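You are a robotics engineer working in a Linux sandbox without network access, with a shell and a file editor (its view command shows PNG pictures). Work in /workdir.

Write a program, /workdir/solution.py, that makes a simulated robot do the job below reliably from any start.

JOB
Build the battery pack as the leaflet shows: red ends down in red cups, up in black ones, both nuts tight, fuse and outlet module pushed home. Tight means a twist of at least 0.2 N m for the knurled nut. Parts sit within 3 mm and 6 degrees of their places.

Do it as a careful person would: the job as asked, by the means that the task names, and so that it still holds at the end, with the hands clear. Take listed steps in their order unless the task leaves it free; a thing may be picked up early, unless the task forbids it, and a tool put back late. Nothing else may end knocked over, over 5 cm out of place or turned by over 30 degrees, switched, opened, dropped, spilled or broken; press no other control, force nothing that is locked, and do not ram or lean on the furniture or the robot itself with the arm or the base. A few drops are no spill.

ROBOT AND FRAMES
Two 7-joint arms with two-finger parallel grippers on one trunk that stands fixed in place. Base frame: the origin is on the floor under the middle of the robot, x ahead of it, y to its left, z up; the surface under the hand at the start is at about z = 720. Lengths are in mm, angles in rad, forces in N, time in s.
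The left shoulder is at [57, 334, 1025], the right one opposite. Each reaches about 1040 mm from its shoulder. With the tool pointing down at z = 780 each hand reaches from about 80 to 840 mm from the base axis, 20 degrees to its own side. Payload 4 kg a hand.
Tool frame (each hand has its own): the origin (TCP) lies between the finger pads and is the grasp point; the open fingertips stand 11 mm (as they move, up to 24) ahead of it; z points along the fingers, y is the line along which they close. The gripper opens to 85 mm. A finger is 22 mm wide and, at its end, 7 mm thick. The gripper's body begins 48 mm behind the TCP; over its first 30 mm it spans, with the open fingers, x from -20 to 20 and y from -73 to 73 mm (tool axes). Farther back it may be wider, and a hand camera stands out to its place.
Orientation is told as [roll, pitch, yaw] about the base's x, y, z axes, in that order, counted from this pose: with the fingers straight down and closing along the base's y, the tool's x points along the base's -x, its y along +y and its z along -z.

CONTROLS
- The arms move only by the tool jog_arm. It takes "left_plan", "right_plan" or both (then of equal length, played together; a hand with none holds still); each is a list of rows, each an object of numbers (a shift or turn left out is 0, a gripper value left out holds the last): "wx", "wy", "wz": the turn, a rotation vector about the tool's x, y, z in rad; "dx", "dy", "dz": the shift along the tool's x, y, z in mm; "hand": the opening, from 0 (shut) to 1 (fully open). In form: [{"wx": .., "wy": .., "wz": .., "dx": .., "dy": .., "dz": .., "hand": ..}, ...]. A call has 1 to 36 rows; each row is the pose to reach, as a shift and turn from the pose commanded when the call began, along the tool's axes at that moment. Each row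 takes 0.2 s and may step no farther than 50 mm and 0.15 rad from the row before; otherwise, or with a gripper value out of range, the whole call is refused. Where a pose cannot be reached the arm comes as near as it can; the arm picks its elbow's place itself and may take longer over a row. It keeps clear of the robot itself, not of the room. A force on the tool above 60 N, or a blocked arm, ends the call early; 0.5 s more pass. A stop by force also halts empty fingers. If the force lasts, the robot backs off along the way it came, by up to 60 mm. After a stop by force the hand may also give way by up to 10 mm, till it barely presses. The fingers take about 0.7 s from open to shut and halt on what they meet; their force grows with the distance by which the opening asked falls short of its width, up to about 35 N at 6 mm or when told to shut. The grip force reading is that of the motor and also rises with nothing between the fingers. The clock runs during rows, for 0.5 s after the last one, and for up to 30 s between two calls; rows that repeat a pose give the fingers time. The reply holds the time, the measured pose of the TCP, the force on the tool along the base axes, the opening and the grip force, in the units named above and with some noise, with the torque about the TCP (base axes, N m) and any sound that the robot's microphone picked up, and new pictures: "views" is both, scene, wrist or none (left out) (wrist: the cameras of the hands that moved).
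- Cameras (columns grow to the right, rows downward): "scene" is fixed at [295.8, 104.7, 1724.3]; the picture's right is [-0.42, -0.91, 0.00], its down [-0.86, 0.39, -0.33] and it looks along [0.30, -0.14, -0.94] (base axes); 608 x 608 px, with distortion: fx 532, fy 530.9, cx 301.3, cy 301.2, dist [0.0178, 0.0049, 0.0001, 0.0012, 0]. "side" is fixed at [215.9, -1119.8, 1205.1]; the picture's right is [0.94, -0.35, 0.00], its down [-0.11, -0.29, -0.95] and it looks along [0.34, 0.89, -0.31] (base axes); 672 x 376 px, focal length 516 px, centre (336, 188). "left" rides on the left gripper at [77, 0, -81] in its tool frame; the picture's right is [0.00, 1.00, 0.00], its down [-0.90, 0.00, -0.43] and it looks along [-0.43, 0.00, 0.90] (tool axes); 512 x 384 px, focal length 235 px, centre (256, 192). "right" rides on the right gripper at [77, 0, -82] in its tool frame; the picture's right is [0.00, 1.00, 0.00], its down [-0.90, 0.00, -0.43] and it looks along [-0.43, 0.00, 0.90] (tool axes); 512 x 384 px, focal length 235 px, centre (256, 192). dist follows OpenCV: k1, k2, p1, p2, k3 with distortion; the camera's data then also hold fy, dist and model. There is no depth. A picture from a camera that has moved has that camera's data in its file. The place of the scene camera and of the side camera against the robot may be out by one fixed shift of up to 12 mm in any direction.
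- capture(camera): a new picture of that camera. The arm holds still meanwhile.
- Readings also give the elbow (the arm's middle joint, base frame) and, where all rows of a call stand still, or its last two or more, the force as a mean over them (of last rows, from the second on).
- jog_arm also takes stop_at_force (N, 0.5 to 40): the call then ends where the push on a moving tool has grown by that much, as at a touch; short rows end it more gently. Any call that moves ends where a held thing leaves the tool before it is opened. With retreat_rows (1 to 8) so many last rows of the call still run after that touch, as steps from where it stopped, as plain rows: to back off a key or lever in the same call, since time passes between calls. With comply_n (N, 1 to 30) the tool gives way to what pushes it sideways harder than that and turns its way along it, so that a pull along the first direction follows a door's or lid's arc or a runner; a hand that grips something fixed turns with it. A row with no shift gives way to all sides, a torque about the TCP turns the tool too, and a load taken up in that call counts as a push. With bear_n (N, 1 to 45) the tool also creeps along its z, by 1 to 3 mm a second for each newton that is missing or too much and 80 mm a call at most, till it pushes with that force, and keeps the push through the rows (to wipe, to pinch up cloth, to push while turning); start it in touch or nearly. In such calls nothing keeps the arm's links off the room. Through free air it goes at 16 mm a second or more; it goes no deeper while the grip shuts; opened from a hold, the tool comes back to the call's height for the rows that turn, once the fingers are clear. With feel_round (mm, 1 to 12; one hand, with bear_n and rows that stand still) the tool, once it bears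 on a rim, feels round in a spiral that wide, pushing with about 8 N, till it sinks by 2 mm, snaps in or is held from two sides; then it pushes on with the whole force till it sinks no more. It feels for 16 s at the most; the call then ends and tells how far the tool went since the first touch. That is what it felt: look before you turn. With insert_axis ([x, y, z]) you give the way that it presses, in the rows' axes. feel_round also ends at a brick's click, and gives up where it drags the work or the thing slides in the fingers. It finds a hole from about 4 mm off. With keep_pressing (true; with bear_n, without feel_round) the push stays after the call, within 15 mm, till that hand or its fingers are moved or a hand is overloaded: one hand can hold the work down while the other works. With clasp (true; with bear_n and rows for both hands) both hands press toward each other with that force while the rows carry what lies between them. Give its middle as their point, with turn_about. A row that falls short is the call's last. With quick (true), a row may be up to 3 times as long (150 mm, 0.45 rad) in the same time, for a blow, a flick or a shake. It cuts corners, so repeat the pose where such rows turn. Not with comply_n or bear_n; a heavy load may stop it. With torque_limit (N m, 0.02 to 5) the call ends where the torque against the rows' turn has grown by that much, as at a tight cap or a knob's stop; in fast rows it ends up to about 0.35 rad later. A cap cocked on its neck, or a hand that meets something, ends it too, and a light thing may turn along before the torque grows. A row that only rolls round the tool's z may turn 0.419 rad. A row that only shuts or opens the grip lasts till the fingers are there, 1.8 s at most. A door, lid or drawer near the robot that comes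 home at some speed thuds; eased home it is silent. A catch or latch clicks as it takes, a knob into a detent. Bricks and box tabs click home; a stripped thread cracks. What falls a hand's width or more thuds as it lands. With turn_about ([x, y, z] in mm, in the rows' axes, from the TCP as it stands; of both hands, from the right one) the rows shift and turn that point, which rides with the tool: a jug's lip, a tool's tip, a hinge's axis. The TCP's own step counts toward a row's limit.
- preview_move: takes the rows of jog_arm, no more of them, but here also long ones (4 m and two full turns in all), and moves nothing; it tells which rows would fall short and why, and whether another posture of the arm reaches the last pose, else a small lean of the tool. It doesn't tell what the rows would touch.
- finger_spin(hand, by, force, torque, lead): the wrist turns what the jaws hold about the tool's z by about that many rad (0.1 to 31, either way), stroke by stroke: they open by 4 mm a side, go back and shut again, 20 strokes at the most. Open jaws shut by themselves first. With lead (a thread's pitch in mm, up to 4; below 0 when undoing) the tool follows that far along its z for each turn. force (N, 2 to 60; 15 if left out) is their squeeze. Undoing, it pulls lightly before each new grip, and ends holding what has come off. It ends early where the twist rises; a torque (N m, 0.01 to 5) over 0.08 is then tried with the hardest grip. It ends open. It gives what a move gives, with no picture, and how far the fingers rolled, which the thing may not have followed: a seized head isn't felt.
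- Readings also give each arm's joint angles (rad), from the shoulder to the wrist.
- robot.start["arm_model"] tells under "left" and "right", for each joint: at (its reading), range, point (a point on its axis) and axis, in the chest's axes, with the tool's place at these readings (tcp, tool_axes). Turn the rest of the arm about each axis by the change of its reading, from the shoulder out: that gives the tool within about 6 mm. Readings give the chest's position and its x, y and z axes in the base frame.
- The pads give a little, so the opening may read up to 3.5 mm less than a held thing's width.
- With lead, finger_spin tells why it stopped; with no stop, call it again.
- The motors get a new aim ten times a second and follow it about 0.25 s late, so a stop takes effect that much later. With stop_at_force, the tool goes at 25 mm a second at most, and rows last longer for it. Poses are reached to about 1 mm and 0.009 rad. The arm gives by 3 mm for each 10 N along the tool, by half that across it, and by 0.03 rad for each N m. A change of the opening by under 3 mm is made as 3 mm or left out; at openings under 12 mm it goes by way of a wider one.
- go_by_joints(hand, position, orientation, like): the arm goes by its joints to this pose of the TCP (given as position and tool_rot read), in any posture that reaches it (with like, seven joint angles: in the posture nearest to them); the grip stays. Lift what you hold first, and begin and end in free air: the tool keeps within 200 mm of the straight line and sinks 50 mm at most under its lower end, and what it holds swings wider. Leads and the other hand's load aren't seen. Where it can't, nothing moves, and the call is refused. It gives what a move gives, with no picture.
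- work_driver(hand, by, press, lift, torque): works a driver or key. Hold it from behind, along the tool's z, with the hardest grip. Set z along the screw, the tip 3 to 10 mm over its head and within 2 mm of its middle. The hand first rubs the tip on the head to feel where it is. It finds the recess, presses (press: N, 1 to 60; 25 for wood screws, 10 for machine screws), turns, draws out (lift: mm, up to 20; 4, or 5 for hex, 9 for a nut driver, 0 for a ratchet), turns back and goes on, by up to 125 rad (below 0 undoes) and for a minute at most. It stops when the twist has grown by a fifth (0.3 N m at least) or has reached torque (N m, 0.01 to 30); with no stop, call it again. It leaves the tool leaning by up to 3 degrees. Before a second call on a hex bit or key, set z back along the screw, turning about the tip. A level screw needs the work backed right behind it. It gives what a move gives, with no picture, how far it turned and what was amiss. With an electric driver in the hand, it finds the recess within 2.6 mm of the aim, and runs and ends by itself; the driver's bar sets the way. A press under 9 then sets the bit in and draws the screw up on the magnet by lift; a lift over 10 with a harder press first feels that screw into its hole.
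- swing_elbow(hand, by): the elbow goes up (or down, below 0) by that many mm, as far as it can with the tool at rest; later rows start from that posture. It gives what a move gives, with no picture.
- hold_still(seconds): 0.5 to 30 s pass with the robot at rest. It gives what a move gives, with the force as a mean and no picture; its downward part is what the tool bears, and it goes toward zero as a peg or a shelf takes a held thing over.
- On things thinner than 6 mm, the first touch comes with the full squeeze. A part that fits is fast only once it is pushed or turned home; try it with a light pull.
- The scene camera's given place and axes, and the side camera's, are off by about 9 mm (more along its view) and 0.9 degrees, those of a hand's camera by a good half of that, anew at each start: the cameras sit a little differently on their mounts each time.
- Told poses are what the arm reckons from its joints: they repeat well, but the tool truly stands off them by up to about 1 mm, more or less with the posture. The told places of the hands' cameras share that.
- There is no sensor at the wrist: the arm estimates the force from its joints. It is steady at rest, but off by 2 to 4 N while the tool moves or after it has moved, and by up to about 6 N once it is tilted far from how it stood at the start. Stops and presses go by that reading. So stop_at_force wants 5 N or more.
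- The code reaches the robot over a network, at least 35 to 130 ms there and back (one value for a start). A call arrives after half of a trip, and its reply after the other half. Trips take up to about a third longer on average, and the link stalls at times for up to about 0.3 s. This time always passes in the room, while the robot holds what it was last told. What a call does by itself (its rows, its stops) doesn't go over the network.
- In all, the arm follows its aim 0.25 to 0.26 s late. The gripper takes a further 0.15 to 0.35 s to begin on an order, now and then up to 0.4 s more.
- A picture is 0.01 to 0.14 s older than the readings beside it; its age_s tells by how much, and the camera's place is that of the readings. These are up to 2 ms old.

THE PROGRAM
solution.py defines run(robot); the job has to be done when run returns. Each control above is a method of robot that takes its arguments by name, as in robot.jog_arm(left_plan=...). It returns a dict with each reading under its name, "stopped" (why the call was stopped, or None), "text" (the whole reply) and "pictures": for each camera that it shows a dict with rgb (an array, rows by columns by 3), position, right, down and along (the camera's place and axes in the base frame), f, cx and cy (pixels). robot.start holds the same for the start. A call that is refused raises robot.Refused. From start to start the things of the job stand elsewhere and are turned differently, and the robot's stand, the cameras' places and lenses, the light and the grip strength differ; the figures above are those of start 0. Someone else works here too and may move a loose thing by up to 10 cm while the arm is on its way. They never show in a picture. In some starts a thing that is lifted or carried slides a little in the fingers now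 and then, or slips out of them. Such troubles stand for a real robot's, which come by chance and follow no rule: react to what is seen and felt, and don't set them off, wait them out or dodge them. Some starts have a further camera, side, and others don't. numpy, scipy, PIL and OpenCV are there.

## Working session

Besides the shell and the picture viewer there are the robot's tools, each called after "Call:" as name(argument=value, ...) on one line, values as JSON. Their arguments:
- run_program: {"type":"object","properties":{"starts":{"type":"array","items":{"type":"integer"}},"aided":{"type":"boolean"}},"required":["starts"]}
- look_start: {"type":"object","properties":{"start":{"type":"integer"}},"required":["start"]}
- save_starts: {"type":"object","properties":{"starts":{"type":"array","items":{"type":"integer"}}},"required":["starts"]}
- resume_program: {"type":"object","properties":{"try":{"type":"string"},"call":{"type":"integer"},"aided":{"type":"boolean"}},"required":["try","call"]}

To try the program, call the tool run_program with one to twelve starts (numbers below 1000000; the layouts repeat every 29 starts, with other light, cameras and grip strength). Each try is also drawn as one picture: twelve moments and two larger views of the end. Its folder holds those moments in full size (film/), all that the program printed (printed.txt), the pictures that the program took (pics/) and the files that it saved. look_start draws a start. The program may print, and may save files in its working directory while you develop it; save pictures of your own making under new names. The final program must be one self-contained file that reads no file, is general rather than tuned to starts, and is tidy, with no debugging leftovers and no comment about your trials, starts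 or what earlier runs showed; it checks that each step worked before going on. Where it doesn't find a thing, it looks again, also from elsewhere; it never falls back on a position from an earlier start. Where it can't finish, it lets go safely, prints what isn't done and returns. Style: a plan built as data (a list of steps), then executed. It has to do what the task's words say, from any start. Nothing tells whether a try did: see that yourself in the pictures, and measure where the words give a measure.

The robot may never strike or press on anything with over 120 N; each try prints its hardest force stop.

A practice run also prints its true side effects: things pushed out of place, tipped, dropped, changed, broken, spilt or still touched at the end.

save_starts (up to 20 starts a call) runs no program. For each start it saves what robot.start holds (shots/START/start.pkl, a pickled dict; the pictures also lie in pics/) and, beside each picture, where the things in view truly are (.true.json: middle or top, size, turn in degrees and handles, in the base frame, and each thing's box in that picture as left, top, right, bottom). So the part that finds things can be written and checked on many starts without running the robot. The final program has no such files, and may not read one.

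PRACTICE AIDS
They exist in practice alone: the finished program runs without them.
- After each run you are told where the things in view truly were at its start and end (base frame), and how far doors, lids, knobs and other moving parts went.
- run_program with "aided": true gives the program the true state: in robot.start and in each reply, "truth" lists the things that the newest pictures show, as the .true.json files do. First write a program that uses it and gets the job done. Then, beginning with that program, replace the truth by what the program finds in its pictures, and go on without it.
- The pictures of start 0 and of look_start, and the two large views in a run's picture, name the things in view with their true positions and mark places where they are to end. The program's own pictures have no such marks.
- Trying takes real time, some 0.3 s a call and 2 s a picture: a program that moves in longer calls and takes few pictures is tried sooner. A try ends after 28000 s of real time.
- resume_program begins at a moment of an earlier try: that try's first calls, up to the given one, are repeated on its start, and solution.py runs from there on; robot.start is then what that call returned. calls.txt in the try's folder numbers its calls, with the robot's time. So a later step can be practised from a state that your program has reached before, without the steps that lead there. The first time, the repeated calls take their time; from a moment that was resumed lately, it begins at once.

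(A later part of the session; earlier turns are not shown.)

```bash
cd /workdir; cat src/50_arms.py src/60_routes.py
```

```text
# ---------------------------------------------------------------------------
# The arms, and moving them.
# ---------------------------------------------------------------------------

DOWN = turn(Y, 180)
FULL_OPENING = 85.0
REACH = 729.0
ROW_SHIFT, ROW_TURN = 65.0, 13.0
CRUISE = TABLE_HEIGHT + MAT_THICKNESS + CELL.high[2] + 14
HAND_BALLS = np.array([[0, 0, 5, 30], [0, 0, -50, 70], [0, 0, -120, 60], [80, 0, -120, 50], [0, 0, -210, 55], [0, 0, -300, 55]])


class Trouble(Exception):
    """A move or a check went wrong; the step may be tried again."""


def facing(heading, tilt):
    """A tool that leans from straight down toward a heading, with its camera on that side."""
    return turn(Z, heading) @ turn(Y, -tilt) @ DOWN @ turn(Z, 180)


def camera_pose(picture):
    axes = np.c_[picture["right"], picture["down"], picture["along"]]
    return pose(picture["position"], Rotation.from_matrix(axes).as_matrix())


def signed_angle(a, b, axis):
    return np.arctan2((np.cross(a, b) * axis).sum(-1), (a * b).sum(-1))


class Arm:
    """One arm: its build, its readings, the pose that it was last told, and what it holds."""

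    def __init__(self, name, start):
        self.name, self.side = name, 1 if name == "left" else -1
        self.error, self.load, self.width = np.eye(4), None, None
        self.read(start)
        self.aim = self.told
        self.told_mount = inv(self.told) @ camera_pose(start["pictures"][name])
        self.mount = Thing(None, self.told_mount)
        model, straight, points = start["arm_model"][name], np.eye(4), []
        for at, point, axis in zip(model["at"], model["point"], model["axis"]):
            points.append(apply(straight, point))
            straight = straight @ about(point, turn(axis, -np.degrees(at)))
        chest = pose(start["chest position"], np.transpose(start["chest axes"]))
        self.shoulder = apply(chest, np.r_[points[0][:2], points[1][2]])
        self.upper, self.fore, self.hand = np.diff([p[2] for p in points[1::2] + [apply(straight, model["tcp"])]])

    def read(self, reply):
        axes = Rotation.from_euler("xyz", reply[self.name + "_tool_rot"]).as_matrix()
        self.told = pose(reply[self.name + "_position"], axes) @ DOWN
        self.opening, self.force = reply[self.name + "_opening"], np.array(reply[self.name + "_force"])
        self.joints, self.elbow = np.array(reply[self.name + "_joint angles"]), np.array(reply[self.name + "_elbow"])

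    @property
    def tool(self):
        """Where the tool truly stands, going by the last look."""
        return self.told @ self.error

    @property
    def target(self):
        """Where the tool is truly held to."""
        return self.aim @ self.error

    def spans(self, tools):
        """From the shoulder to the wrist, for some tool poses."""
        return tools[..., :3, 3] - self.hand * tools[..., :3, 2] - self.shoulder

    def swivel(self):
        """How far the elbow has swung from its highest place, in degrees."""
        out = unit(self.spans(self.told))
        return angle(np.cross(out, Z), np.cross(out, self.elbow - self.shoulder))

    def posture(self, tools):
        """With the elbow up: the wrist's distance, its bend, and the turns of the joints before and after the bend."""
        span = self.spans(tools)
        distance, out = norm(span, axis=-1), unit(span)
        along = (self.upper ** 2 - self.fore ** 2 + distance[..., None] ** 2) / (2 * distance[..., None])
        hinge = unit(np.cross(Z, out))
        forearm = unit(span - along * out - np.sqrt(np.maximum(self.upper ** 2 - along ** 2, 0)) * np.cross(out, hinge))
        pointing = tools[..., :3, 2]
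        bend = unit(np.cross(forearm, pointing))
        bend *= np.where((bend * hinge).sum(-1, keepdims=True) < -0.5, -1, 1)
        return (distance, signed_angle(forearm, pointing, bend),
                signed_angle(hinge, bend, forearm), signed_angle(-bend, tools[..., :3, 1], pointing))

    def joint_angles(self, tool):
        """The joint angles for a tool pose, with the elbow up."""
        (x, y, z), (distance, bend, before, after) = self.spans(tool), self.posture(tool)
        at_shoulder, at_wrist = (np.arccos(np.clip((a * a + distance ** 2 - b * b) / (2 * a * distance), -1, 1))
                                 for a, b in ((self.upper, self.fore), (self.fore, self.upper)))
        return np.array([-self.side * np.arctan2(y, x), np.arccos(z / distance) - at_shoulder, 0,
                         at_shoulder + at_wrist, self.side * before, bend, self.side * after]).tolist()

    def strain(self, tools):
        """What it costs to take each tool pose: infinite where the arm cannot."""
        distance, bend, _, roll = self.posture(tools)
        bend, roll = np.abs(bend), np.abs(roll)
        cost = 0.6 * ramp(distance, 695, REACH) ** 2 + 0.1 * roll + 1.5 * ramp(roll, 1.9, 2.7) + 2 * ramp(bend, 1.7, 2.0)
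        cost += 2.5 * ramp(-self.side * (self.spans(tools) + self.shoulder)[..., 1], 0, 250)
        return np.where((distance < REACH) & (distance > 320) & (roll < 2.75) & (bend < 2.0), cost, np.inf)

    def within_reach(self, tool):
        """The tool pose, leant about its TCP as far as the arm needs it."""
        inward = self.shoulder - tool[:3, 3]
        most = (inward @ inward + self.hand ** 2 - REACH ** 2) / (2 * norm(inward) * self.hand)
        lean = angle(-tool[:3, 2], inward) - np.degrees(np.arccos(np.clip(most, -1, 1)))
        return about(tool[:3, 3], turn(np.cross(-tool[:3, 2], inward), max(lean, 0))) @ tool

    def windings(self, goal):
        """The extra turns with which the tool can roll to a pose, the one that suits the last joint first."""
        def last_joint(extra):
            _, _, before, after = self.posture(between(self.target, goal, np.linspace(0, 1, 25), extra))
            total = np.unwrap(before + after)
            return abs(self.side * (self.joints[4] + self.joints[6]) + total[-1] - total[0] - before[-1])

        return sorted((0, 1, -1), key=last_joint)[:2]

    def bulk(self, opening):
        """Points on the hand and its load, in the tool frame."""
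        load = [apply(self.load.pose, self.load.shape.hull[::3])] if self.load else []
        return np.vstack([*hand_points(2 * round(opening / 2)), *load])

    def looking_at(self, point, distance, attitude):
        """The pose of a tool in that attitude whose camera looks at a point from that distance."""
        return self.within_reach(pose(point - apply(attitude @ self.told_mount, distance * Z)) @ attitude)

    @property
    def rest(self):
        return shift(450, self.side * 470, 980) @ facing(-self.side * 20, 0)


def stretch(A, B, most_shift, most_turn=6.0, extra=0):
    """Row poses from A to B."""
    fine = between(A, B, np.linspace(0, 1, 5), extra)
    distance, degrees = np.sum([gap(a, b) for a, b in zip(fine, fine[1:])], 0)
    count = max(1, int(np.ceil(max(distance / most_shift, degrees / most_turn))))
    return list(between(A, B, np.arange(1, count + 1) / count, extra))


def nearest_approach(paths):
    """How near two hands come on paths of equal length."""
    a, b = (np.array([apply(tool, HAND_BALLS[:, :3]) for tool in path]) for path in paths)
    return (norm(a[:, :, None] - b[:, None], axis=-1) - HAND_BALLS[:, 3] - HAND_BALLS[:, 3:]).min()


class Body:
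    """Both arms, and all calls to the robot."""

    def __init__(self, robot):
        self.robot, self.arms = robot, [Arm(name, robot.start) for name in ("left", "right")]

    def other(self, arm):
        return self.arms[arm is self.arms[0]]

    def call(self, control, **arguments):
        try:
            reply = getattr(self.robot, control)(**arguments)
        except self.robot.Refused as refusal:
            raise Trouble(f"{control} was refused: {refusal}") from None
        if "left_position" in reply:
            for arm in self.arms:
                arm.read(reply)
        return reply

    def work(self, arm, control, **arguments):
        """Calls a control that moves an arm to a pose of its own choosing."""
        reply = self.call(control, hand=arm.name, **arguments)
        arm.aim = arm.told
        return reply

    @staticmethod
    def rows(arm, path, openings=()):
        rows, before = [], np.zeros(3)
        for tool, opening in itertools.zip_longest(path, openings):
            move = untwist(inv(arm.aim) @ tool @ inv(arm.error))
            move[3:] = before = min((move[3:], move[3:] - 2 * np.pi * unit(move[3:])), key=lambda w: norm(w - before))
            rows.append(dict(zip(("dx", "dy", "dz", "wx", "wy", "wz"), move.tolist())))
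            if opening is not None:
                rows[-1]["hand"] = float(np.clip(opening / FULL_OPENING, 0, 1))
        return rows

    def play(self, paths, openings=None, **options):
        """Moves the arms through row poses. With options, the caller expects a touch; else a stop is trouble."""
        free, openings = not set(options) - {"quick"}, openings or {}
        while True:
            plans = {arm: self.rows(arm, path, openings.get(arm, ())) for arm, path in paths.items()}
            turned = np.max([[norm([row["wx"], row["wy"], row["wz"]]) for row in plan] for plan in plans.values()], 0)
            count = int(min([36, len(turned), *np.flatnonzero(turned > 3.6)]))
            reply = self.call("jog_arm", **{arm.name + "_plan": plan[:count] for arm, plan in plans.items()}, **options)
            for arm, path in paths.items():
                wanted = path[count - 1] @ inv(arm.error)
                reached = not reply["stopped"] and max(gap(wanted, arm.told)) < 3 and not options.get("bear_n")
                arm.aim = between(wanted, arm.told, [0.4 if free else 0])[0] if reached else arm.told
            if any(arm.load and arm.opening < arm.width - 5.5 for arm in self.arms):
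                raise Trouble("the part slipped out of the fingers")
            if free and reply["stopped"]:
                raise Trouble(reply["stopped"])
            if reply["stopped"] or count == len(turned):
                return reply
            paths = {arm: path[count:] for arm, path in paths.items()}
            openings = {arm: values[count:] for arm, values in openings.items()}

    def glide(self, arm, goal, step=30.0, **options):
        """A short, straight move."""
        return self.play({arm: stretch(arm.target, goal, step)}, **options)

    def grip(self, arm, opening):
        self.call("jog_arm", **{arm.name + "_plan": [{"hand": float(np.clip(opening / FULL_OPENING, 0, 1))}]})

    def look(self, arm):
        picture = self.call("capture", camera=arm.name)["pictures"][arm.name]
        arm.told = camera_pose(picture) @ inv(arm.told_mount)
        return View(picture, arm.mount, arm.told, arm.opening)

    @staticmethod
    def course(arm, goal, opening, relief, extra):
        """Row poses and openings that take a hand up, over all that is in the way, and down to a pose."""
        start, opening = arm.target, arm.opening if opening is None else opening
        over = between(start, goal, np.linspace(0, 1, 31), extra)
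        rises = relief.excess(over, arm.bulk(max(opening, arm.opening)), 16) + 16
        if norm(goal[:2, 3] - start[:2, 3]) > 25:
            rises = np.maximum(rises, CRUISE - (arm.bulk(opening) @ over[:, 2, :3].T).min(0) - over[:, 2, 3])
        level = (over[:, 2, 3] + rises)[rises > 0].max(initial=0)
        first, last = (shift(z=max(level - tool[2, 3], 0)) @ tool for tool in (start, goal))
        up = stretch(start, first, 40) if first[2, 3] > start[2, 3] else []
        if up and gap(start, up[0])[0] > 15:
            up.insert(0, shift(z=8) @ start)
        down = stretch(last, goal, 40) if last[2, 3] > goal[2, 3] else []
        path = up + stretch(first, last, ROW_SHIFT, ROW_TURN, extra) + down
        openings = [None] * len(up) + [None if arm.load else opening] * (len(path) - len(up))
        return [arm.within_reach(tool) for tool in path], openings

    def travel(self, goals, relief):
        """Takes hands to poses in free air; `goals` has a pose and an opening for each. An idle hand makes way."""
        goals = dict(goals)
        arm, other = next(iter(goals)), self.other(next(iter(goals)))
        if other not in goals:
            path = between(arm.target, goals[arm][0], np.linspace(0, 1, 9))
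            if nearest_approach([path, [other.target] * 9]) < 130 and gap(other.target, other.rest)[0] > 10:
                goals[other] = other.rest, None
        for each in goals:
            if each.swivel() > 45:
                self.work(each, "swing_elbow", by=300)
        for extras in itertools.product(*(each.windings(goal) for each, (goal, _) in goals.items())):
            courses = {each: self.course(each, *goals[each], relief, extra) for each, extra in zip(goals, extras)}
            paths, openings = self.timed(courses)
            thinned = {each: path[::-1][::1 + len(path) // 37][::-1] for each, path in paths.items()}
            preview = self.call("preview_move", **{each.name + "_plan": self.rows(each, thinned[each]) for each in paths})
            if "fall short" not in preview["text"]:
                self.play(paths, openings, quick=True)
                break
        else:
            for each in reversed(goals):
                self.detour(each, *goals[each], relief)
        for each, (goal, opening) in goals.items():
            if max(gap(each.tool, each.within_reach(goal))) > 6:
                raise Trouble(f"the {each.name} hand did not get there")
            if opening is not None and abs(each.opening - opening) > 3:
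                self.grip(each, opening)

    @staticmethod
    def timed(courses):
        """Paths and openings of equal length, in which the first hand waits for as long as the other is in its way."""
        options = []
        for wait in range(0, 2 + len(list(courses.values())[-1][0]) if len(courses) > 1 else 1, 2):
            waits = dict(zip(courses, (wait, 0)))
            length = max(waits[arm] + len(path) for arm, (path, _) in courses.items())
            paths = {arm: ([arm.target] * waits[arm] + path + path[-1:] * length)[:length] for arm, (path, _) in courses.items()}
            openings = {arm: ([None] * waits[arm] + values + [None] * length)[:length] for arm, (_, values) in courses.items()}
            options.append((min(nearest_approach(paths.values()), 40) - wait if len(paths) > 1 else 0, paths, openings))
        return max(options, key=lambda option: option[0])[1:]

    def detour(self, arm, goal, opening, relief):
        """Goes to a pose by the joints, well above everything, where rows cannot get there."""
        level = max(relief.excess(tool[None], arm.bulk(FULL_OPENING), 120)[0] + tool[2, 3] for tool in (arm.target, goal))
        first, last = (arm.within_reach(shift(z=np.clip(level + 70 - tool[2, 3], 0, 170)) @ tool) for tool in (arm.target, goal))
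        self.play({arm: [arm.within_reach(tool) for tool in stretch(arm.target, shift(z=first[2, 3] - arm.target[2, 3]) @ arm.target, 30)]})
        self.work(arm, "go_by_joints", position=last[:3, 3].tolist(), like=arm.joint_angles(last),
                  orientation=Rotation.from_matrix((last @ DOWN)[:3, :3]).as_euler("xyz").tolist())
        if opening is not None:
            self.grip(arm, opening)
        self.glide(arm, arm.within_reach(goal))


# ---------------------------------------------------------------------------
# Routes: by which grasps, and through which hands, a part gets to its seat.
# ---------------------------------------------------------------------------

LEANS = (0, 2, 4, 6, 8, 12, 16, 22, 30, 38, 45)
MEETING_POINTS = grid((520, 590), (-100, 0, 100), (900, 950))
STANDOFF = 70.0

Move = namedtuple("Move", "cost kind arm tool width thing taking", defaults=(None,) * 6)
NO_MOVE = Move(np.inf)


def pinches(shape):
    """The pairs of faces by which a part can be pinched: a frame between them (y across), their size, and a cost."""
    low, high = shape.handle.bounds()
    middle, (length, width, height) = pose((low + high) / 2), high - low
    if shape.fold == ROUND:
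        yield middle, (1, width, height), 0
    else:
        yield middle, (length, width, height), 0
        yield middle @ turn(Z, 90), (width, length, height), 0
    ends = np.outer([shape.low[2] + 0.3, shape.high[2] - 0.3], Z)
    if len(shape.rests) > 1 and shape.body.distance(ends).max() < 0:
        yield pose(ends.mean(0)) @ turn(X, 90), (5, shape.high[2] - shape.low[2], 5), 2.5


@functools.cache
def grasps_of(shape):
    """The ways to hold a part: tool poses in its own frame, the widths that they shut on, and their costs."""
    is_round, found = shape.fold == ROUND, []
    pitches = {(side + sense * lean) % 360: lean for side in range(0, 360, 90) for lean in LEANS for sense in (1, -1)}
    for frame, (length, width, height), price in pinches(shape):
        if width > 70:
            continue
        face = grid(spaced(-length / 2, length / 2, 1), [0], spaced(-height / 2, height / 2, 0.5))
        full, tip, hand = min(length, 22) * min(height, 17) * 2, fingertip(width), Solids(gripper(width + 1))
        if is_round and height > 40:
            places = grid(np.array([-1, -0.55, 0, 0.55, 1]) * (height / 2 - 9), [0], [2.5, 4.5, 6.5, 9.5])
        else:
            places = grid([0], [0] if is_round else [-9, -4.5, 0, 4.5, 9], [-2.7, -1, 0.5, 2, 3.5, 5, 8])
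        for (pitch, lean), (anchor, offset, depth) in itertools.product(pitches.items(), places):
            if is_round and pitch > (8 if price else 180):
                continue
            tool = shift(z=anchor) @ turn(Y, pitch) @ DOWN @ shift(offset, 0, depth - tip)
            across, _, along = apply(inv(tool), face).T
            touching = (np.abs(across) < 10.5) & (along < tip - 0.5)
            bite = tip - along[touching].min(initial=tip)
            if touching.sum() < (0.8 if price else 0.2) * full or bite > 30:
                continue
            if hand.distance(apply(inv(frame @ tool), shape.hull), 1).min() > 0.3:
                firm = min(touching.sum() / full, 1) * min(0.4 + bite / 10, 1)
                lever = abs(anchor * np.sin(np.radians(pitch))) / 50 + abs(offset) / 12
                cost = price + 3 * (1 - firm) + lean / 25 + lever + ramp(bite, 19, 45)
                found += [(frame @ tool @ turn(Z, roll), round(width, 1), cost) for roll in (0, 180)]
    return tuple(np.array(column) for column in zip(*found))


def settled(shape, place):
    """The same pose, but for a lying round part spun so that its y axis is level."""
    if shape.fold != ROUND or abs(place[2, 2]) > 0.8:
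        return place
    return place @ turn(Z, np.degrees(np.arctan2(place[2, 1], place[2, 0])))


def squared(shape, held, width):
    """The pose in the tool frame that a part takes when the pads shut on it."""
    endwise = abs(held[1, 2]) > 0.7
    across = unit(held[1, :3] * [1, 1, 0]) if shape.fold == ROUND and not endwise else np.round(held[1, :3])
    held = about(fingertip(width) * Z, aligning(held[:3, :3] @ across, Y)) @ held
    return shift(y=-apply(held, shape.middle if endwise else shape.handle.centres[0])[1]) @ held


class Router:
    """Finds the next move toward one seat. Costs are kept as arrays over all grasps; a part in a hand adds its own."""

    def __init__(self, body, scene, step, seat):
        self.body, self.scene, self.shape, self.relief = body, scene, step.shape, Relief(scene.solids())
        self.grasps, self.widths, self.costs = grasps_of(step.shape)
        self.holder = next((arm for arm in body.arms if arm.load), None)
        if self.holder:
            self.grasps = np.concatenate([self.grasps, [inv(self.holder.load.pose)]])
            self.widths, self.costs = np.append(self.widths, self.holder.width), np.append(self.costs, np.inf)
        self.known, self.endings = {}, {}
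        for arm in body.arms:
            costs, tools = self.holds(arm, seat, self.relief, step.entry + 5)
            lean = np.degrees(np.arccos(np.clip(-tools[:, 2, 2], -1, 1)))
            self.endings[arm] = np.where(lean < step.most_lean, costs + 3 * (lean / step.most_lean) ** 2, np.inf), tools

    def holds(self, arm, place, relief, rise=25):
        """For each grasp: what it costs an arm to hold the part by it at a place and `rise` above, and its tool pose."""
        tools = (settled(self.shape, place) @ self.shape.twins)[None] @ self.grasps[:, None]
        costs = np.full(tools.shape[:2], np.inf)
        steep = tools[..., 2, 2] < -0.55
        costs[steep] = np.maximum(arm.strain(tools[steep]), arm.strain(shift(z=rise) @ tools[steep]))
        for width in np.unique(self.widths):
            live = np.isfinite(costs) & (self.widths == width)[:, None]
            costs[live] += relief.crowding(tools[live], width) + 4 * np.abs(tools[live][:, 2, 1])
        best = np.arange(len(costs)), costs.argmin(1)
        return costs[best], tools[best]

    def remembered(self, arm, place):
        key = arm, place.tobytes()
            self.known[key] = self.holds(arm, place, self.relief)

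    def seating(self, arm, costs):
        """Straight to the seat. Like the other ways, it returns the grasp to use and the move to make with it."""
        more, tools = self.endings[arm]
        best = (costs + more).argmin()
        return best, Move(costs[best] + more[best], "seat", arm, tools[best])

    def passing(self, arm, costs):
        """Through the other hand."""
        offers = self.costs + self.endings[self.body.other(arm)][0]
        takes = np.argsort(offers)[:min(np.isfinite(offers).sum(), 200)]
        axes = (self.shape.twins[:, None] @ self.grasps[takes])[..., :3, 2]
        opposed = (axes @ self.grasps[:, :3, 2].T).min(0, initial=1) < 0.15
        totals = np.where(opposed, offers[takes, None] + costs, np.inf).ravel()
        for pair in np.argsort(totals)[:min(np.isfinite(totals).sum(), 30)]:
            take, give = takes[pair // len(costs)], pair % len(costs)
            if (arm, give, take) not in self.known:
                self.known[arm, give, take] = self.meeting(arm, give, take)
            move = self.known[arm, give, take]
            if np.isfinite(move.cost):
                return give, move._replace(cost=totals[pair] + move.cost / 2 + 2)
        return 0, NO_MOVE

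    def meeting(self, giver, give, take):
        """Where two hands had best meet, to pass the part from one grasp to another."""
        taker, giving, best = self.body.other(giver), self.grasps[give], NO_MOVE
        hand, points = Solids(gripper(self.widths[give] + 12)), np.vstack(hand_points(round(self.widths[take] + 16)))
        rolls = np.array([pose(point) @ turn(Y, roll) for point in MEETING_POINTS for roll in range(0, 360, 20)])
        for taking in self.shape.twins[::1 + len(self.shape.twins) // 12] @ self.grasps[take]:
            if giving[:3, 2] @ taking[:3, 2] > 0.15 or hand.distance(apply(inv(giving) @ taking, points), 3).min() < 2.5:
                continue
            places = rolls @ aligning(giving[:3, 2] - taking[:3, 2], -giver.side * Y) @ pose(-self.shape.middle)
            costs = sum(np.maximum(arm.strain(places @ grasp), arm.strain(places @ grasp @ shift(z=-STANDOFF)))
                        for arm, grasp in ((giver, giving), (taker, taking))) + (places[:, 2, 3] - 850) / 500
            for i in np.argsort(costs)[:min((costs < best.cost).sum(), 12)]:
                tools = places[i] @ np.array([giving, taking, giving @ shift(z=-STANDOFF), taking @ shift(z=-STANDOFF)])
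                if self.relief.excess(tools, points, 16).max() < -30:
                    best = Move(costs[i], "pass", giver, tools[0], self.widths[take], None, inv(giving) @ taking)
                    break
        return best

    def spots(self):
        """Free spots on the mat, those first that both hands reach easily."""
        points = apply(self.scene.mat.pose, grid(either_way(140, 20), either_way(360, 20), [MAT_THICKNESS + 5]))
        room = Solids(self.scene.solids()[1:]).distance(points, 150) - norm((self.shape.high - self.shape.low)[:2]) / 2
        farthest = np.max([norm(points - arm.shoulder, axis=1) for arm in self.body.arms], 0)
        scores, spots = 3 * np.minimum(room, 55) - np.maximum(farthest, 690) - 1000 * (room < 12), []
        for _ in range(2):
            spots.append(points[scores.argmax()])
            scores[norm(points - spots[-1], axis=1) < 70] = -np.inf
        return spots

    def parking(self, arm, costs, rests=None, hopeful=False):
        """By way of a free spot, on which the part is stood or laid; if `hopeful`, even with no route from there."""
        best = 0, NO_MOVE
        rests = rests or [rest for rest in self.shape.rests[:1 + (self.shape.fold == ROUND)] if abs(rest[2, 2]) > 0.5]
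        for (x, y, _), rest in itertools.product(self.spots, rests):
            for yaw in self.shape.yaws(rest, 45):
                place = self.shape.resting(rest, x, y, yaw, TABLE_HEIGHT + MAT_THICKNESS)
                more, tools = self.remembered(arm, place)
                grasp = (costs + more).argmin()
                cost = costs[grasp] + more[grasp] + 3
                if cost < best[1].cost:
                    cost += min(self.onward(place), 30 if hopeful else np.inf)
                    if cost < best[1].cost:
                        best = grasp, Move(cost, "park", arm, tools[grasp])
        return best

    def laying(self, arm, costs):
        return self.parking(arm, costs, self.shape.rests, True)

    def onward(self, place):
        """The cost of going on from a parking place."""
        key = place.tobytes()
            starts = [(arm, self.costs + self.remembered(arm, place)[0]) for arm in self.body.arms]
            self.known[key] = self.cheapest(starts, (self.seating, self.passing))[2].cost

    @staticmethod
    def cheapest(starts, ways):
        """The best start, grasp and move. A more roundabout way is tried only while the best one is dear."""
        best = 0, 0, NO_MOVE
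        for rank, way in enumerate(ways):
            for i, (arm, costs) in enumerate(starts):
                if costs.min() + (0, 3.5, 5, 12)[rank] < best[2].cost:
                    best = min(best, (i, *way(arm, costs)), key=lambda option: option[2].cost)
        return best

    def next_move(self, things):
        """What to do next with the part in hand, or else with one of some loose things."""
        ways = self.seating, self.passing, self.parking, self.laying
        if self.holder:
            return self.cheapest([(self.holder, np.where(np.isinf(self.costs), 0, np.inf))], ways)[2]
        best = NO_MOVE
        for skews in ([(0, 0)], [(0, 20), (0, -20), (13, 0), (13, 20), (13, -20)]):
            picks = [self.pick(arm, thing, *skew) for thing in things for arm in self.body.arms for skew in skews]
            i, grasp, move = self.cheapest([(arm, costs) for arm, _, costs, _ in picks], ways)
            if move.cost < best.cost:
                arm, thing, _, tools = picks[i]
                best = Move(move.cost, "fetch", arm, tools[grasp], self.widths[grasp], thing)
            if best.cost < np.inf:
                break
        return best

    def pick(self, arm, thing, tip, yaw):
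        """The costs and tool poses of picking a thing up; with a tip or a yaw, the fingers are to turn it so far."""
        skew = about(thing.middle, turn(np.cross(thing.middle - arm.shoulder, Z), tip) @ turn(Z, yaw))
        costs, tools = self.holds(arm, skew @ thing.pose, Relief(self.scene.solids(thing)))
        return arm, thing, self.costs + costs + tip / 10 + abs(yaw) / 20, tools
```

```bash
cd /workdir; cat src/70_work.py src/90_plan.py; cat dev/probe.py dev/x1.py dev/build.py
```

```text
# ---------------------------------------------------------------------------
# The work: looking, fetching, passing, seating, and checking each of them.
# ---------------------------------------------------------------------------

# Stations of a hand camera: x and distance from the middle of the point that it looks at, heading and tilt.
STATIONS = ((620, 330, 180, 0), (660, 90, 155, -5), (740, 110, -25, 25), (760, 340, 0, 25), (570, 250, 0, 20), (690, 190, -90, 0))
STATION_ORDER = ((0, 1), (1, 0), (2, 3), (3, 2), (4, 5), (5, 4))
UNSEEN_TABLE = [box(680, 0, 420, 1400, TABLE_HEIGHT, 850), box(980, 0, 160, 1400, TABLE_HEIGHT, 1020)]
TOUCH = 7.0
SEEN = 0.25


class Builder:
    """Carries out the steps of the plan."""

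    def __init__(self, robot):
        self.body, self.scene = Body(robot), Scene()
        self.fitted, self.stale = {}, True

    def relief(self, *but):
        return Relief(self.scene.solids(*but) or UNSEEN_TABLE)

    def seat(self, step):
        return self.scene.one(step.host).pose @ step.offset

    # -- Looking --

    def sweep(self):
        """Views of the whole mat from both hands."""
        middle, views = self.scene.mat.middle[1] if self.scene.mat else -50, []
        for pair in STATION_ORDER:
            goals = {}
            for arm, station in zip(self.body.arms, pair):
                x, y, heading, tilt = STATIONS[station]
                point = np.array([x, middle + arm.side * y, TABLE_HEIGHT + MAT_THICKNESS])
                goals[arm] = arm.looking_at(point, 330, facing(arm.side * heading, tilt)), FULL_OPENING
            self.body.travel(goals, self.relief())
            views += [self.body.look(arm) for arm in self.body.arms]
        return views

    def take_stock(self):
        views = self.sweep()
        if self.scene.pack:
            self.scene.take_in_again(views)
        else:
            self.scene.take_in(views)
        self.stale = False

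    def check_load(self, arm, view):
        """Makes sure that a part is still held, and finds how. Returns its solids."""
        if not arm.load:
            return []
        if self.scene.follow_load(view, arm.load) < SEEN:
            raise Trouble(f"the {arm.load.shape.name} is not seen in the fingers")
        return moved(view.hand @ arm.load.pose, arm.load.shape.solids)

    def glance(self, arm, things):
        """One picture, which sets right the poses of the hand, its load and some things."""
        view = self.body.look(arm)
        view.error.pose = np.eye(4) if things else arm.error
        hiding = self.check_load(arm, view)
        if things and self.scene.follow(view, things, LOOSE if things[0].askew else FLAT, hiding) < SEEN:
            raise Trouble(f"the {things[0].shape.name} is not where it was")
        if things:
            arm.error = view.error.pose
        return view

    # -- Handling --

    def take_hold(self, arm, thing, place, width):
        """Shuts a hand on a part that is at a place."""
        self.body.grip(arm, 0)
        if not width - 5 < arm.opening < width + 2:
            self.body.grip(arm, width + 8)
            raise Trouble(f"the fingers did not shut on the {thing.shape.name}")
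        thing.pose = thing.gripped = squared(thing.shape, inv(arm.tool) @ place, width)
        arm.load, arm.width = thing, width

    def let_go(self, arm, place):
        """Opens a hand as far as there is room, leaves its part at a place, and rises."""
        thing, arm.load = arm.load, None
        self.body.grip(arm, arm.width + self.relief().slack(arm.tool, arm.width, 14))
        thing.pose, thing.askew = place, False
        self.scene.things.append(thing)
        self.body.play({arm: [arm.within_reach(shift(z=z) @ arm.target) for z in (6, 20, 42)]})
        return thing

    def lower(self, arm, goal, force=TOUCH, step=5.0):
        """Goes toward a pose until it touches. Returns by how much it stays above."""
        self.body.glide(arm, goal, step, stop_at_force=force)
        return arm.tool[2, 3] - goal[2, 3]

    def fetch(self, move, step):
        arm, thing, relief = move.arm, move.thing, self.relief(move.thing)
        grasp = inv(thing.pose) @ move.tool
        opening = min(move.width + relief.slack(move.tool, move.width, 20), FULL_OPENING)
        rise = self.relief().excess(move.tool[None], arm.bulk(opening), 12)[0] + 18
        self.body.travel({arm: (shift(z=rise) @ move.tool, opening)}, self.relief())
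        view = self.glance(arm, [thing])
        if next(self.scene.gone(view), None):
            raise Trouble("something has been moved")
        tool = thing.pose @ grasp
        path = [arm.within_reach(shift(z=z) @ tool) for z in np.r_[np.arange(rise - 6, 6, -8), 3, 0]]
        if self.body.play({arm: path}, stop_at_force=10)["stopped"] and arm.tool[2, 3] > tool[2, 3] + 2:
            raise Trouble(f"the fingers met something on the way to the {thing.shape.name}")
        self.take_hold(arm, thing, thing.pose, move.width)
        self.scene.things.remove(thing)

    def hand_over(self, move, step):
        giver, taker, planned = move.arm, self.body.other(move.arm), move.arm.load.pose
        opening = min(move.width + 16, FULL_OPENING)
        self.body.travel({giver: (move.tool, None), taker: (move.tool @ move.taking @ shift(z=-STANDOFF), opening)}, self.relief())
        self.glance(giver, [])
        if max(gap(planned, giver.load.pose)) > 3:
            return
        thing = giver.load
        place = giver.tool @ thing.pose
        goal = place @ inv(planned) @ move.taking
        self.body.glide(taker, goal @ shift(z=-24))
        if self.body.glide(taker, goal, 8, stop_at_force=10)["stopped"]:
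            self.body.glide(taker, goal @ shift(z=-STANDOFF))
            raise Trouble("the hands did not meet well")
        self.take_hold(taker, thing, place, move.width)
        giver.load = None
        self.body.grip(giver, min(giver.width + 12, FULL_OPENING))
        self.body.glide(giver, giver.target @ shift(z=-STANDOFF))
        self.glance(taker, [])

    def park(self, move, step):
        arm, planned = move.arm, move.arm.load.pose
        self.body.travel({arm: (shift(z=20) @ move.tool, None)}, self.relief())
        self.glance(arm, [])
        if max(gap(planned, arm.load.pose)) > 3:
            return
        tool = move.tool @ planned @ inv(arm.load.pose)
        self.body.glide(arm, shift(z=6) @ tool)
        if self.lower(arm, shift(z=-3) @ tool, step=2) > 7:
            raise Trouble("something is in the way on the mat")
        self.glance(arm, [self.let_go(arm, move.tool @ planned)])

    def deliver(self, move, step):
        arm, planned = move.arm, move.arm.load.pose
        twin = inv(self.seat(step)) @ move.tool @ planned

        def over(height):
            return shift(z=height) @ self.seat(step) @ twin @ inv(arm.load.pose)

        low = step.entry + 4
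        high = max(self.relief().excess(move.tool[None], arm.bulk(arm.opening), 16)[0] + 14, low + 8)
        covering = step.shape in LARGE_PARTS
        self.body.travel({arm: (shift(-70 * covering) @ over(high), None)}, self.relief())
        self.glance(arm, self.scene.pack)
        if max(gap(planned, arm.load.pose)) > 3:
            return
        path = stretch(arm.target, over(high), 25) + stretch(over(high), over(low + 3), 20) + [over(low)]
        self.body.play({arm: [arm.within_reach(tool) for tool in path]})
        for _ in range(4):
            self.glance(arm, [] if covering else self.scene.pack)
            arm.aim = arm.told
            if self.miss(arm, over(0)) < 0.3:
                break
            self.body.play({arm: [over(low + z) for z in (3, 1.5, 0)]})
        step.action(self, arm, step, over)
        thing = self.let_go(arm, self.seat(step))
        self.glance(arm, self.scene.pack)
        self.fitted[step.name] = thing
        self.scene.pack.append(thing)

    @staticmethod
    def miss(arm, tool):
        """How far, sideways, the underside of the load is from where it would be at a tool pose."""
        hull = apply(arm.load.pose, arm.load.shape.hull)
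        now, then = apply(arm.tool, hull), apply(tool, hull)
        return norm((now - then)[then[:, 2] < then[:, 2].min() + 1, :2], axis=1).max()

    # -- Ways to bring a part home --

    def slide_home(self, arm, step, over):
        for _ in range(3):
            if self.lower(arm, over(-2), step=2 if step.entry < 20 else 5) < 4.5:
                return
            down = -arm.tool[2, :3]
            self.body.play({arm: [arm.target]}, bear_n=8, feel_round=3, insert_axis=down.tolist())
        raise Trouble(f"the {step.shape.name} does not go down")

    def screw_home(self, arm, step, over):
        self.lower(arm, over(step.entry - 4), step=2)
        for _ in range(8):
            reply = self.body.work(arm, "finger_spin", by=31, force=20, torque=0.35, lead=1.0)
            if reply["stopped"]:
                break

    def press_home(self, arm, step, over):
        self.lower(arm, over(-2), step=2)
        self.body.play({arm: [arm.target] * 3}, bear_n=20, feel_round=2, insert_axis=(-arm.tool[2, :3]).tolist())

    # -- One step --

    def advance(self, step):
        """Makes the next move toward the end of a step."""
        if self.stale:
            self.take_stock()
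        things = [thing for thing in self.scene.things if thing.shape is step.shape and thing not in self.scene.pack]
        move = Router(self.body, self.scene, step, self.seat(step)).next_move(things)
        if move is NO_MOVE:
            raise Trouble(f"no way was found to fit the {step.shape.name}")
        {"fetch": self.fetch, "pass": self.hand_over, "park": self.park, "seat": self.deliver}[move.kind](move, step)

    def recover(self):
        """After trouble: the hands rise, and what is not held is sought anew."""
        for arm in self.body.arms:
            if arm.load and arm.opening < arm.width - 5.5:
                arm.load = None
            self.body.play({arm: [arm.within_reach(shift(z=z) @ arm.target) for z in (8, 25, 50)]})
        self.stale = not any(arm.load for arm in self.body.arms)

    def carry_out(self, step):
        troubles = 0
        for _ in range(20):
            try:
                self.advance(step)
            except Trouble as trouble:
                print(f"{step.name}: {trouble}")
                troubles += 1
                if troubles > 2:
                    break
                self.recover()
            if step.name in self.fitted:
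                return True
        return False


# ---------------------------------------------------------------------------
# The plan, in the leaflet's order. A step has its part, the thing and the pose
# in which that has its seat, the way down from first touch to seat, and the action.
# ---------------------------------------------------------------------------

Step = namedtuple("Step", "name shape host offset entry action most_lean", defaults=(90,))

PLAN = [
    *(Step(f"cell {i + 1}, red end up", CELL, BASE, shift(x, y, 9.7), 12.8, Builder.slide_home)
      for i, (x, y, colour) in enumerate(CUPS) if colour == "black"),
    *(Step(f"cell {i + 1}, red end down", CELL, BASE, shift(x, y, 74.7) @ UPSIDE_DOWN, 12.8, Builder.slide_home)
      for i, (x, y, colour) in enumerate(CUPS) if colour == "red"),
    *(Step(f"sleeve {i + 1}", SLEEVE, BASE, shift(0, y, 9.7), 104.3, Builder.slide_home) for i, y in enumerate(RODS)),
    Step("holder", HOLDER, BASE, shift(0, 0, 64.7), 49.3, Builder.slide_home),
    Step("red link", RED_LINK, HOLDER, shift(0, 40.5, 10), 14, Builder.slide_home),
    Step("black link", BLACK_LINK, HOLDER, shift(0, -40.5, 10), 14, Builder.slide_home),
    Step("blue link", BLUE_LINK, HOLDER, shift(0, 0, 10), 14, Builder.slide_home),
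    Step("board", BOARD, BASE, shift(0, 0, 84.7), 29.3, Builder.slide_home),
    *(Step(f"nut {i + 1}", NUT, BASE, shift(0, y, 90), 24, Builder.screw_home, 7) for i, y in enumerate(RODS)),
    Step("fuse", FUSE, BOARD, pose(FUSE_SOCKET), 16.5, Builder.press_home),
    Step("outlet module", OUTLET, BOARD, pose(OUTLET_SOCKET), 9.7, Builder.press_home),
]


def run(robot):
    builder = Builder(robot)
    for index, step in enumerate(PLAN):
        if not builder.carry_out(step):
            print("Not done:", "; ".join(step.name for step in PLAN[index:]))
            break


# ===== development probe =====
import pickle, time, os, traceback, builtins, base64, zlib
np.set_printoptions(precision=2, suppress=True, linewidth=220)
LOG = open('log.txt', 'w')
def log(*a):
    LOG.write(' '.join(map(str, a)) + '\n'); LOG.flush()
def print(*a):
    log('!!', *a); builtins.print(*a)
SH = {s.name: s for s in PARTS}
P = dict(n=0, clock=0, pic=None, k=0, b=None)
def tw(T):
    v = untwist(T); return np.r_[v[:3], np.degrees(v[3:])].round(2)
def dump_state(b):
    S = b.scene
    if not S.mat: return None
    th = lambda t: (t.shape.name, t.pose, t.askew, t.gripped)
    return dict(n=P['n'], mat=S.mat.pose, fixtures=[tuple(f) for f in S.fixtures], things=[th(t) for t in S.things],
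                pack=[S.things.index(t) for t in S.pack], fitted={k: S.things.index(t) for k, t in b.fitted.items() if t in S.things}, stale=b.stale,
                arms=[dict(mount=a.mount.pose, aim=a.aim, told=a.told, error=a.error, load=th(a.load) if a.load else None, width=a.width, opening=a.opening) for a in b.body.arms])
def restore(b, d, told=False):
    S = b.scene
    def th(e):
        t = Thing(SH[e[0]], e[1]); t.askew, t.gripped = e[2:]; return t
    S.mat = Thing(MAT, d['mat']); S.fixtures = [Solid(*f) for f in d['fixtures']]; S.things = [th(e) for e in d['things']]
    S.pack = [S.things[i] for i in d['pack']]; b.fitted = {k: S.things[i] for k, i in d['fitted'].items()}; b.stale = d['stale']; P['n'] = d['n']
    for a, e in zip(b.body.arms, d['arms']):
        a.mount.pose, a.aim, a.error, a.width = e['mount'], e['aim'], e['error'], e['width']; a.load = th(e['load']) if e['load'] else None
        if told: a.told, a.opening = e['told'], e['opening']
def wrap(cls, name):
    def deco(f):
        old = getattr(cls, name)
        setattr(cls, name, lambda *a, **k: f(old, *a, **k))
    return deco
def save(name, obj):
    with open(name, 'ab') as f: pickle.dump(obj, f)
@wrap(Body, 'call')
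def _(old, self, control, **k):
    before = {a: a.told for a in self.arms}; P['n'] += 1
    try: r = old(self, control, **k)
    except Trouble as e: log('   #%d' % P['n'], control, 'REFUSED', e); raise
    if control == 'capture':
        P['pic'] = r['pictures'][k['camera']]; return r
    if control == 'preview_move':
        if 'fall short' in r['text']: log('   preview', r['text'][:300])
        return r
    P['clock'] = r['clock']
    opts = {x: (np.round(y, 2).tolist() if not isinstance(y, (str, bool)) else y) for x, y in k.items() if not x.endswith('_plan')}
    out = '   #%d t%.1f %s %s' % (P['n'], r['clock'], control[:11], opts or '')
    for a in self.arms:
        rows = k.get(a.name + '_plan')
        if rows or k.get('hand') == a.name:
            err = ''
            if rows:
                w = a.aim @ twist([rows[-1].get(x, 0) for x in ('dx', 'dy', 'dz', 'wx', 'wy', 'wz')])
                err = 'r%d e%s/%.2f' % (len(rows), (a.told[:3, 3] - w[:3, 3]).round(1), gap(w, a.told)[1])
            out += ' %s %s %s F%s o%.1f' % (a.name[0].upper(), a.told[:3, 3].round(1), err, a.force, a.opening)
            if k.get('quick'): out += ' q7 %.1f sw %.0f' % (a.joints[6], a.swivel())
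    log(out)
    extra = [l for l in r['text'].split('\n') if not any(l.startswith(x) for x in ('left_', 'right_', 'clock', 'chest'))]
    if r['stopped'] or control != 'jog_arm' or 'bear_n' in k or any(w in r['text'] for w in ('sound', 'click', 'thud', 'crack', 'hear')):
        log('      stopped:', r['stopped'], '| text:', ' / '.join(extra)[:700], '| keys', [x for x in r if not x.startswith(('left', 'right', 'chest')) and x not in ('text', 'stopped', 'clock', 'pictures')])
    return r
@wrap(Body, 'look')
def _(old, self, arm):
    v = old(self, arm); v.rgb = P['pic']['rgb']; P['k'] += 1; v.k = P['k']; P['view'] = v
    pic = dict(P['pic']); pic['rgb'] = cv2.imencode('.png', v.rgb)[1]
    save('views.pkl', dict(k=v.k, n=P['n'], arm=arm.name, pic=pic, tool=v.tool, opening=v.opening, state=dump_state(P['b'])))
    return v
def overlay(view, traces, label):
    im = cv2.resize(view.rgb, None, fx=2, fy=2, interpolation=cv2.INTER_CUBIC)
    for t in traces:
        for q in (t.laid()[1] + .5) * 2 - .5:
            x, y = int(round(q[0])), int(round(q[1]))
            if 0 < x < 1024 and 0 < y < 768: im[y, x] = (0, 255, 255) if t.carried_along else (255, 0, 255)
    cv2.putText(im, label, (5, 22), 0, 0.7, (255, 255, 0), 2)
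    cv2.imwrite('g%03d.jpg' % view.k, im[..., ::-1], [1, 92])
@wrap(Scene, 'follow')
def _(old, self, view, things, *a, **k):
    p = things[0].pose; m = old(self, view, things, *a, **k)
    log('   v%d follow %s merit %.2f moved %s %.2f err %s' % (view.k, things[0].shape.name, m, (things[0].pose[:3, 3] - p[:3, 3]).round(2), gap(p, things[0].pose)[1], tw(view.error.pose)[:3])); return m
@wrap(Scene, 'follow_load')
def _(old, self, view, load, *a, **k):
    g = load.gripped; m = old(self, view, load, *a, **k); f = shift(z=fingertip(view.opening) - 8)
    log('   v%d load %s merit %.2f off %s %s' % (view.k, load.shape.name, m, tw(inv(f) @ load.pose @ inv(g) @ f), 'SLID' if g is not load.gripped else '')); return m
@wrap(Builder, 'glance')
def _(old, self, arm, things, *a, **k):
    try: return old(self, arm, things, *a, **k)
    finally:
        v = P['view']; hid = moved(v.hand @ arm.load.pose, arm.load.shape.solids) if arm.load else []
        tr = [Trace(v, t, Solids(self.scene.solids(t) + hid)) for t in things] + ([Trace(v, arm.load, Solids(self.scene.solids()), True)] if arm.load else [])
        overlay(v, [t for t in tr if len(t.rows)], '%d %s' % (v.k, P.get('step', '')))
@wrap(Router, 'next_move')
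def _(old, self, *a):
    t = time.process_time(); m = old(self, *a)
    if m.kind: log(' MOVE', m.kind, m.arm.name, 'cost %.1f' % m.cost, m.tool[:3, 3].round(1), 'z', m.tool[:3, 2], 'y', m.tool[:3, 1], m.width, '%.1fs' % (time.process_time() - t))
    return m
@wrap(Builder, 'advance')
def _(old, self, step):
    if P.get('step') != step.name: log('STEP', step.name, 't%.0f' % P['clock'], 'call', P['n'])
    P['step'] = step.name; save('states.pkl', dump_state(self)); return old(self, step)
@wrap(Builder, 'take_stock')
def _(old, self):
    old(self); S = self.scene
    log('STOCK missing', [s.name for s in S.missing(PARTS)], ' '.join('%s%s%s' % (t.shape.name[:4], t.middle.round().astype(int), '' if t.pose[2, 2] > .99 else '/%.0f' % angle(t.pose[:3, 2], Z)) for t in S.things))
    if P.get('hook'): P.pop('hook')(self)
@wrap(Builder, '__init__')
def _(old, self, robot):
    if RESUME:
        start0, state = pickle.loads(zlib.decompress(base64.b64decode(RESUME)))
        class R0: start = start0
        old(self, R0); self.body.robot = robot
        restore(self, state, True)
        if 'left_position' in robot.start:
            for a in self.body.arms: a.read(robot.start)
    else:
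        old(self, robot)
        st = dict(robot.start); st['pictures'] = {c: {x: y for x, y in p.items() if x != 'rgb'} for c, p in st['pictures'].items()}; P['start'] = st
    save('start.pkl', P.get('start') or start0)
    P['b'] = self
_run = run
def run(robot):
    global PLAN
    s = PRINTS.get(tuple(robot.start.get('left_position', ())) + tuple(robot.start.get('right_position', ())))
    log('start', s, os.path.exists('/workdir/src'))
    try: experiment(s, robot)
    except Exception: log(traceback.format_exc()); builtins.print(traceback.format_exc()[-900:])
    log('END t%.0f calls %d' % (P['clock'], P['n'])); builtins.print('END t%.0f calls %d' % (P['clock'], P['n']))
def only(*names):
    PLAN[:] = [st for st in PLAN if any(st.name.startswith(n) for n in names)]
def experiment(s, robot): _run(robot)
RESUME = None
_miss = Builder.miss
def miss(arm, tool):
    m = _miss(arm, tool); log('   miss %.2f' % m, tw(inv(pose(tool[:3, 3])) @ arm.tool @ inv(tool) @ pose(tool[:3, 3]))); return m
Builder.miss = staticmethod(miss)
def experiment(s, robot):
    if s == 0: only('cell 1', 'cell 2', 'cell 3')
    if s == 3: only('sleeve', 'holder', 'red')
    if s == 4:
        only('nut 2')
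        def screw(self, arm, step, over):
            self.lower(arm, over(step.entry - 4), step=2)
            for by in (6, 20):
                self.body.work(arm, "finger_spin", by=by, force=20, torque=0.35, lead=1.0)
                v = self.body.look(arm); overlay(v, [], 'spun')
        PLAN[0] = PLAN[0]._replace(action=screw)
    if s == 13:
        only('fuse', 'outlet')
        def hook(b): b.scene.pack = [b.scene.one(BOARD)]
        P['hook'] = hook
    _run(robot)
import sys,glob,pickle,os,base64,zlib
src=''.join(open(f).read() for f in sorted(glob.glob('/workdir/src/*.py')))
def items(f):
    out=[]
    with open(f,'rb') as h:
        while True:
            try: out.append(pickle.load(h))
            except EOFError: return out
if __name__=='__main__':
    if len(sys.argv)>1:
        pf='/workdir/dev/prints.pkl'
        pr=pickle.load(open(pf,'rb')) if os.path.exists(pf) else {}
        for d in glob.glob('/workdir/shots/*/start.pkl'):
            n=int(d.split('/')[-2])
            if n not in pr.values(): st=pickle.load(open(d,'rb')); pr[tuple(map(float,st['left_position']))+tuple(map(float,st['right_position']))]=n
        pickle.dump(pr,open(pf,'wb'))
        src+=open('/workdir/dev/probe.py').read()+'PRINTS = %r\n'%pr
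        if sys.argv[1]!='-': src+=open('/workdir/dev/'+sys.argv[1]).read()
        if len(sys.argv)>2:
            run,n=sys.argv[2],int(sys.argv[3]); st=[s for s in items(f'/workdir/runs/{run}/states.pkl') if s and s['n']==n][-1]
            src+='RESUME = %r\n'%base64.b64encode(zlib.compress(pickle.dumps((items(f'/workdir/runs/{run}/start.pkl')[0],st))))
    open('/workdir/solution.py','w').write(src); compile(src,'solution.py','exec')
```

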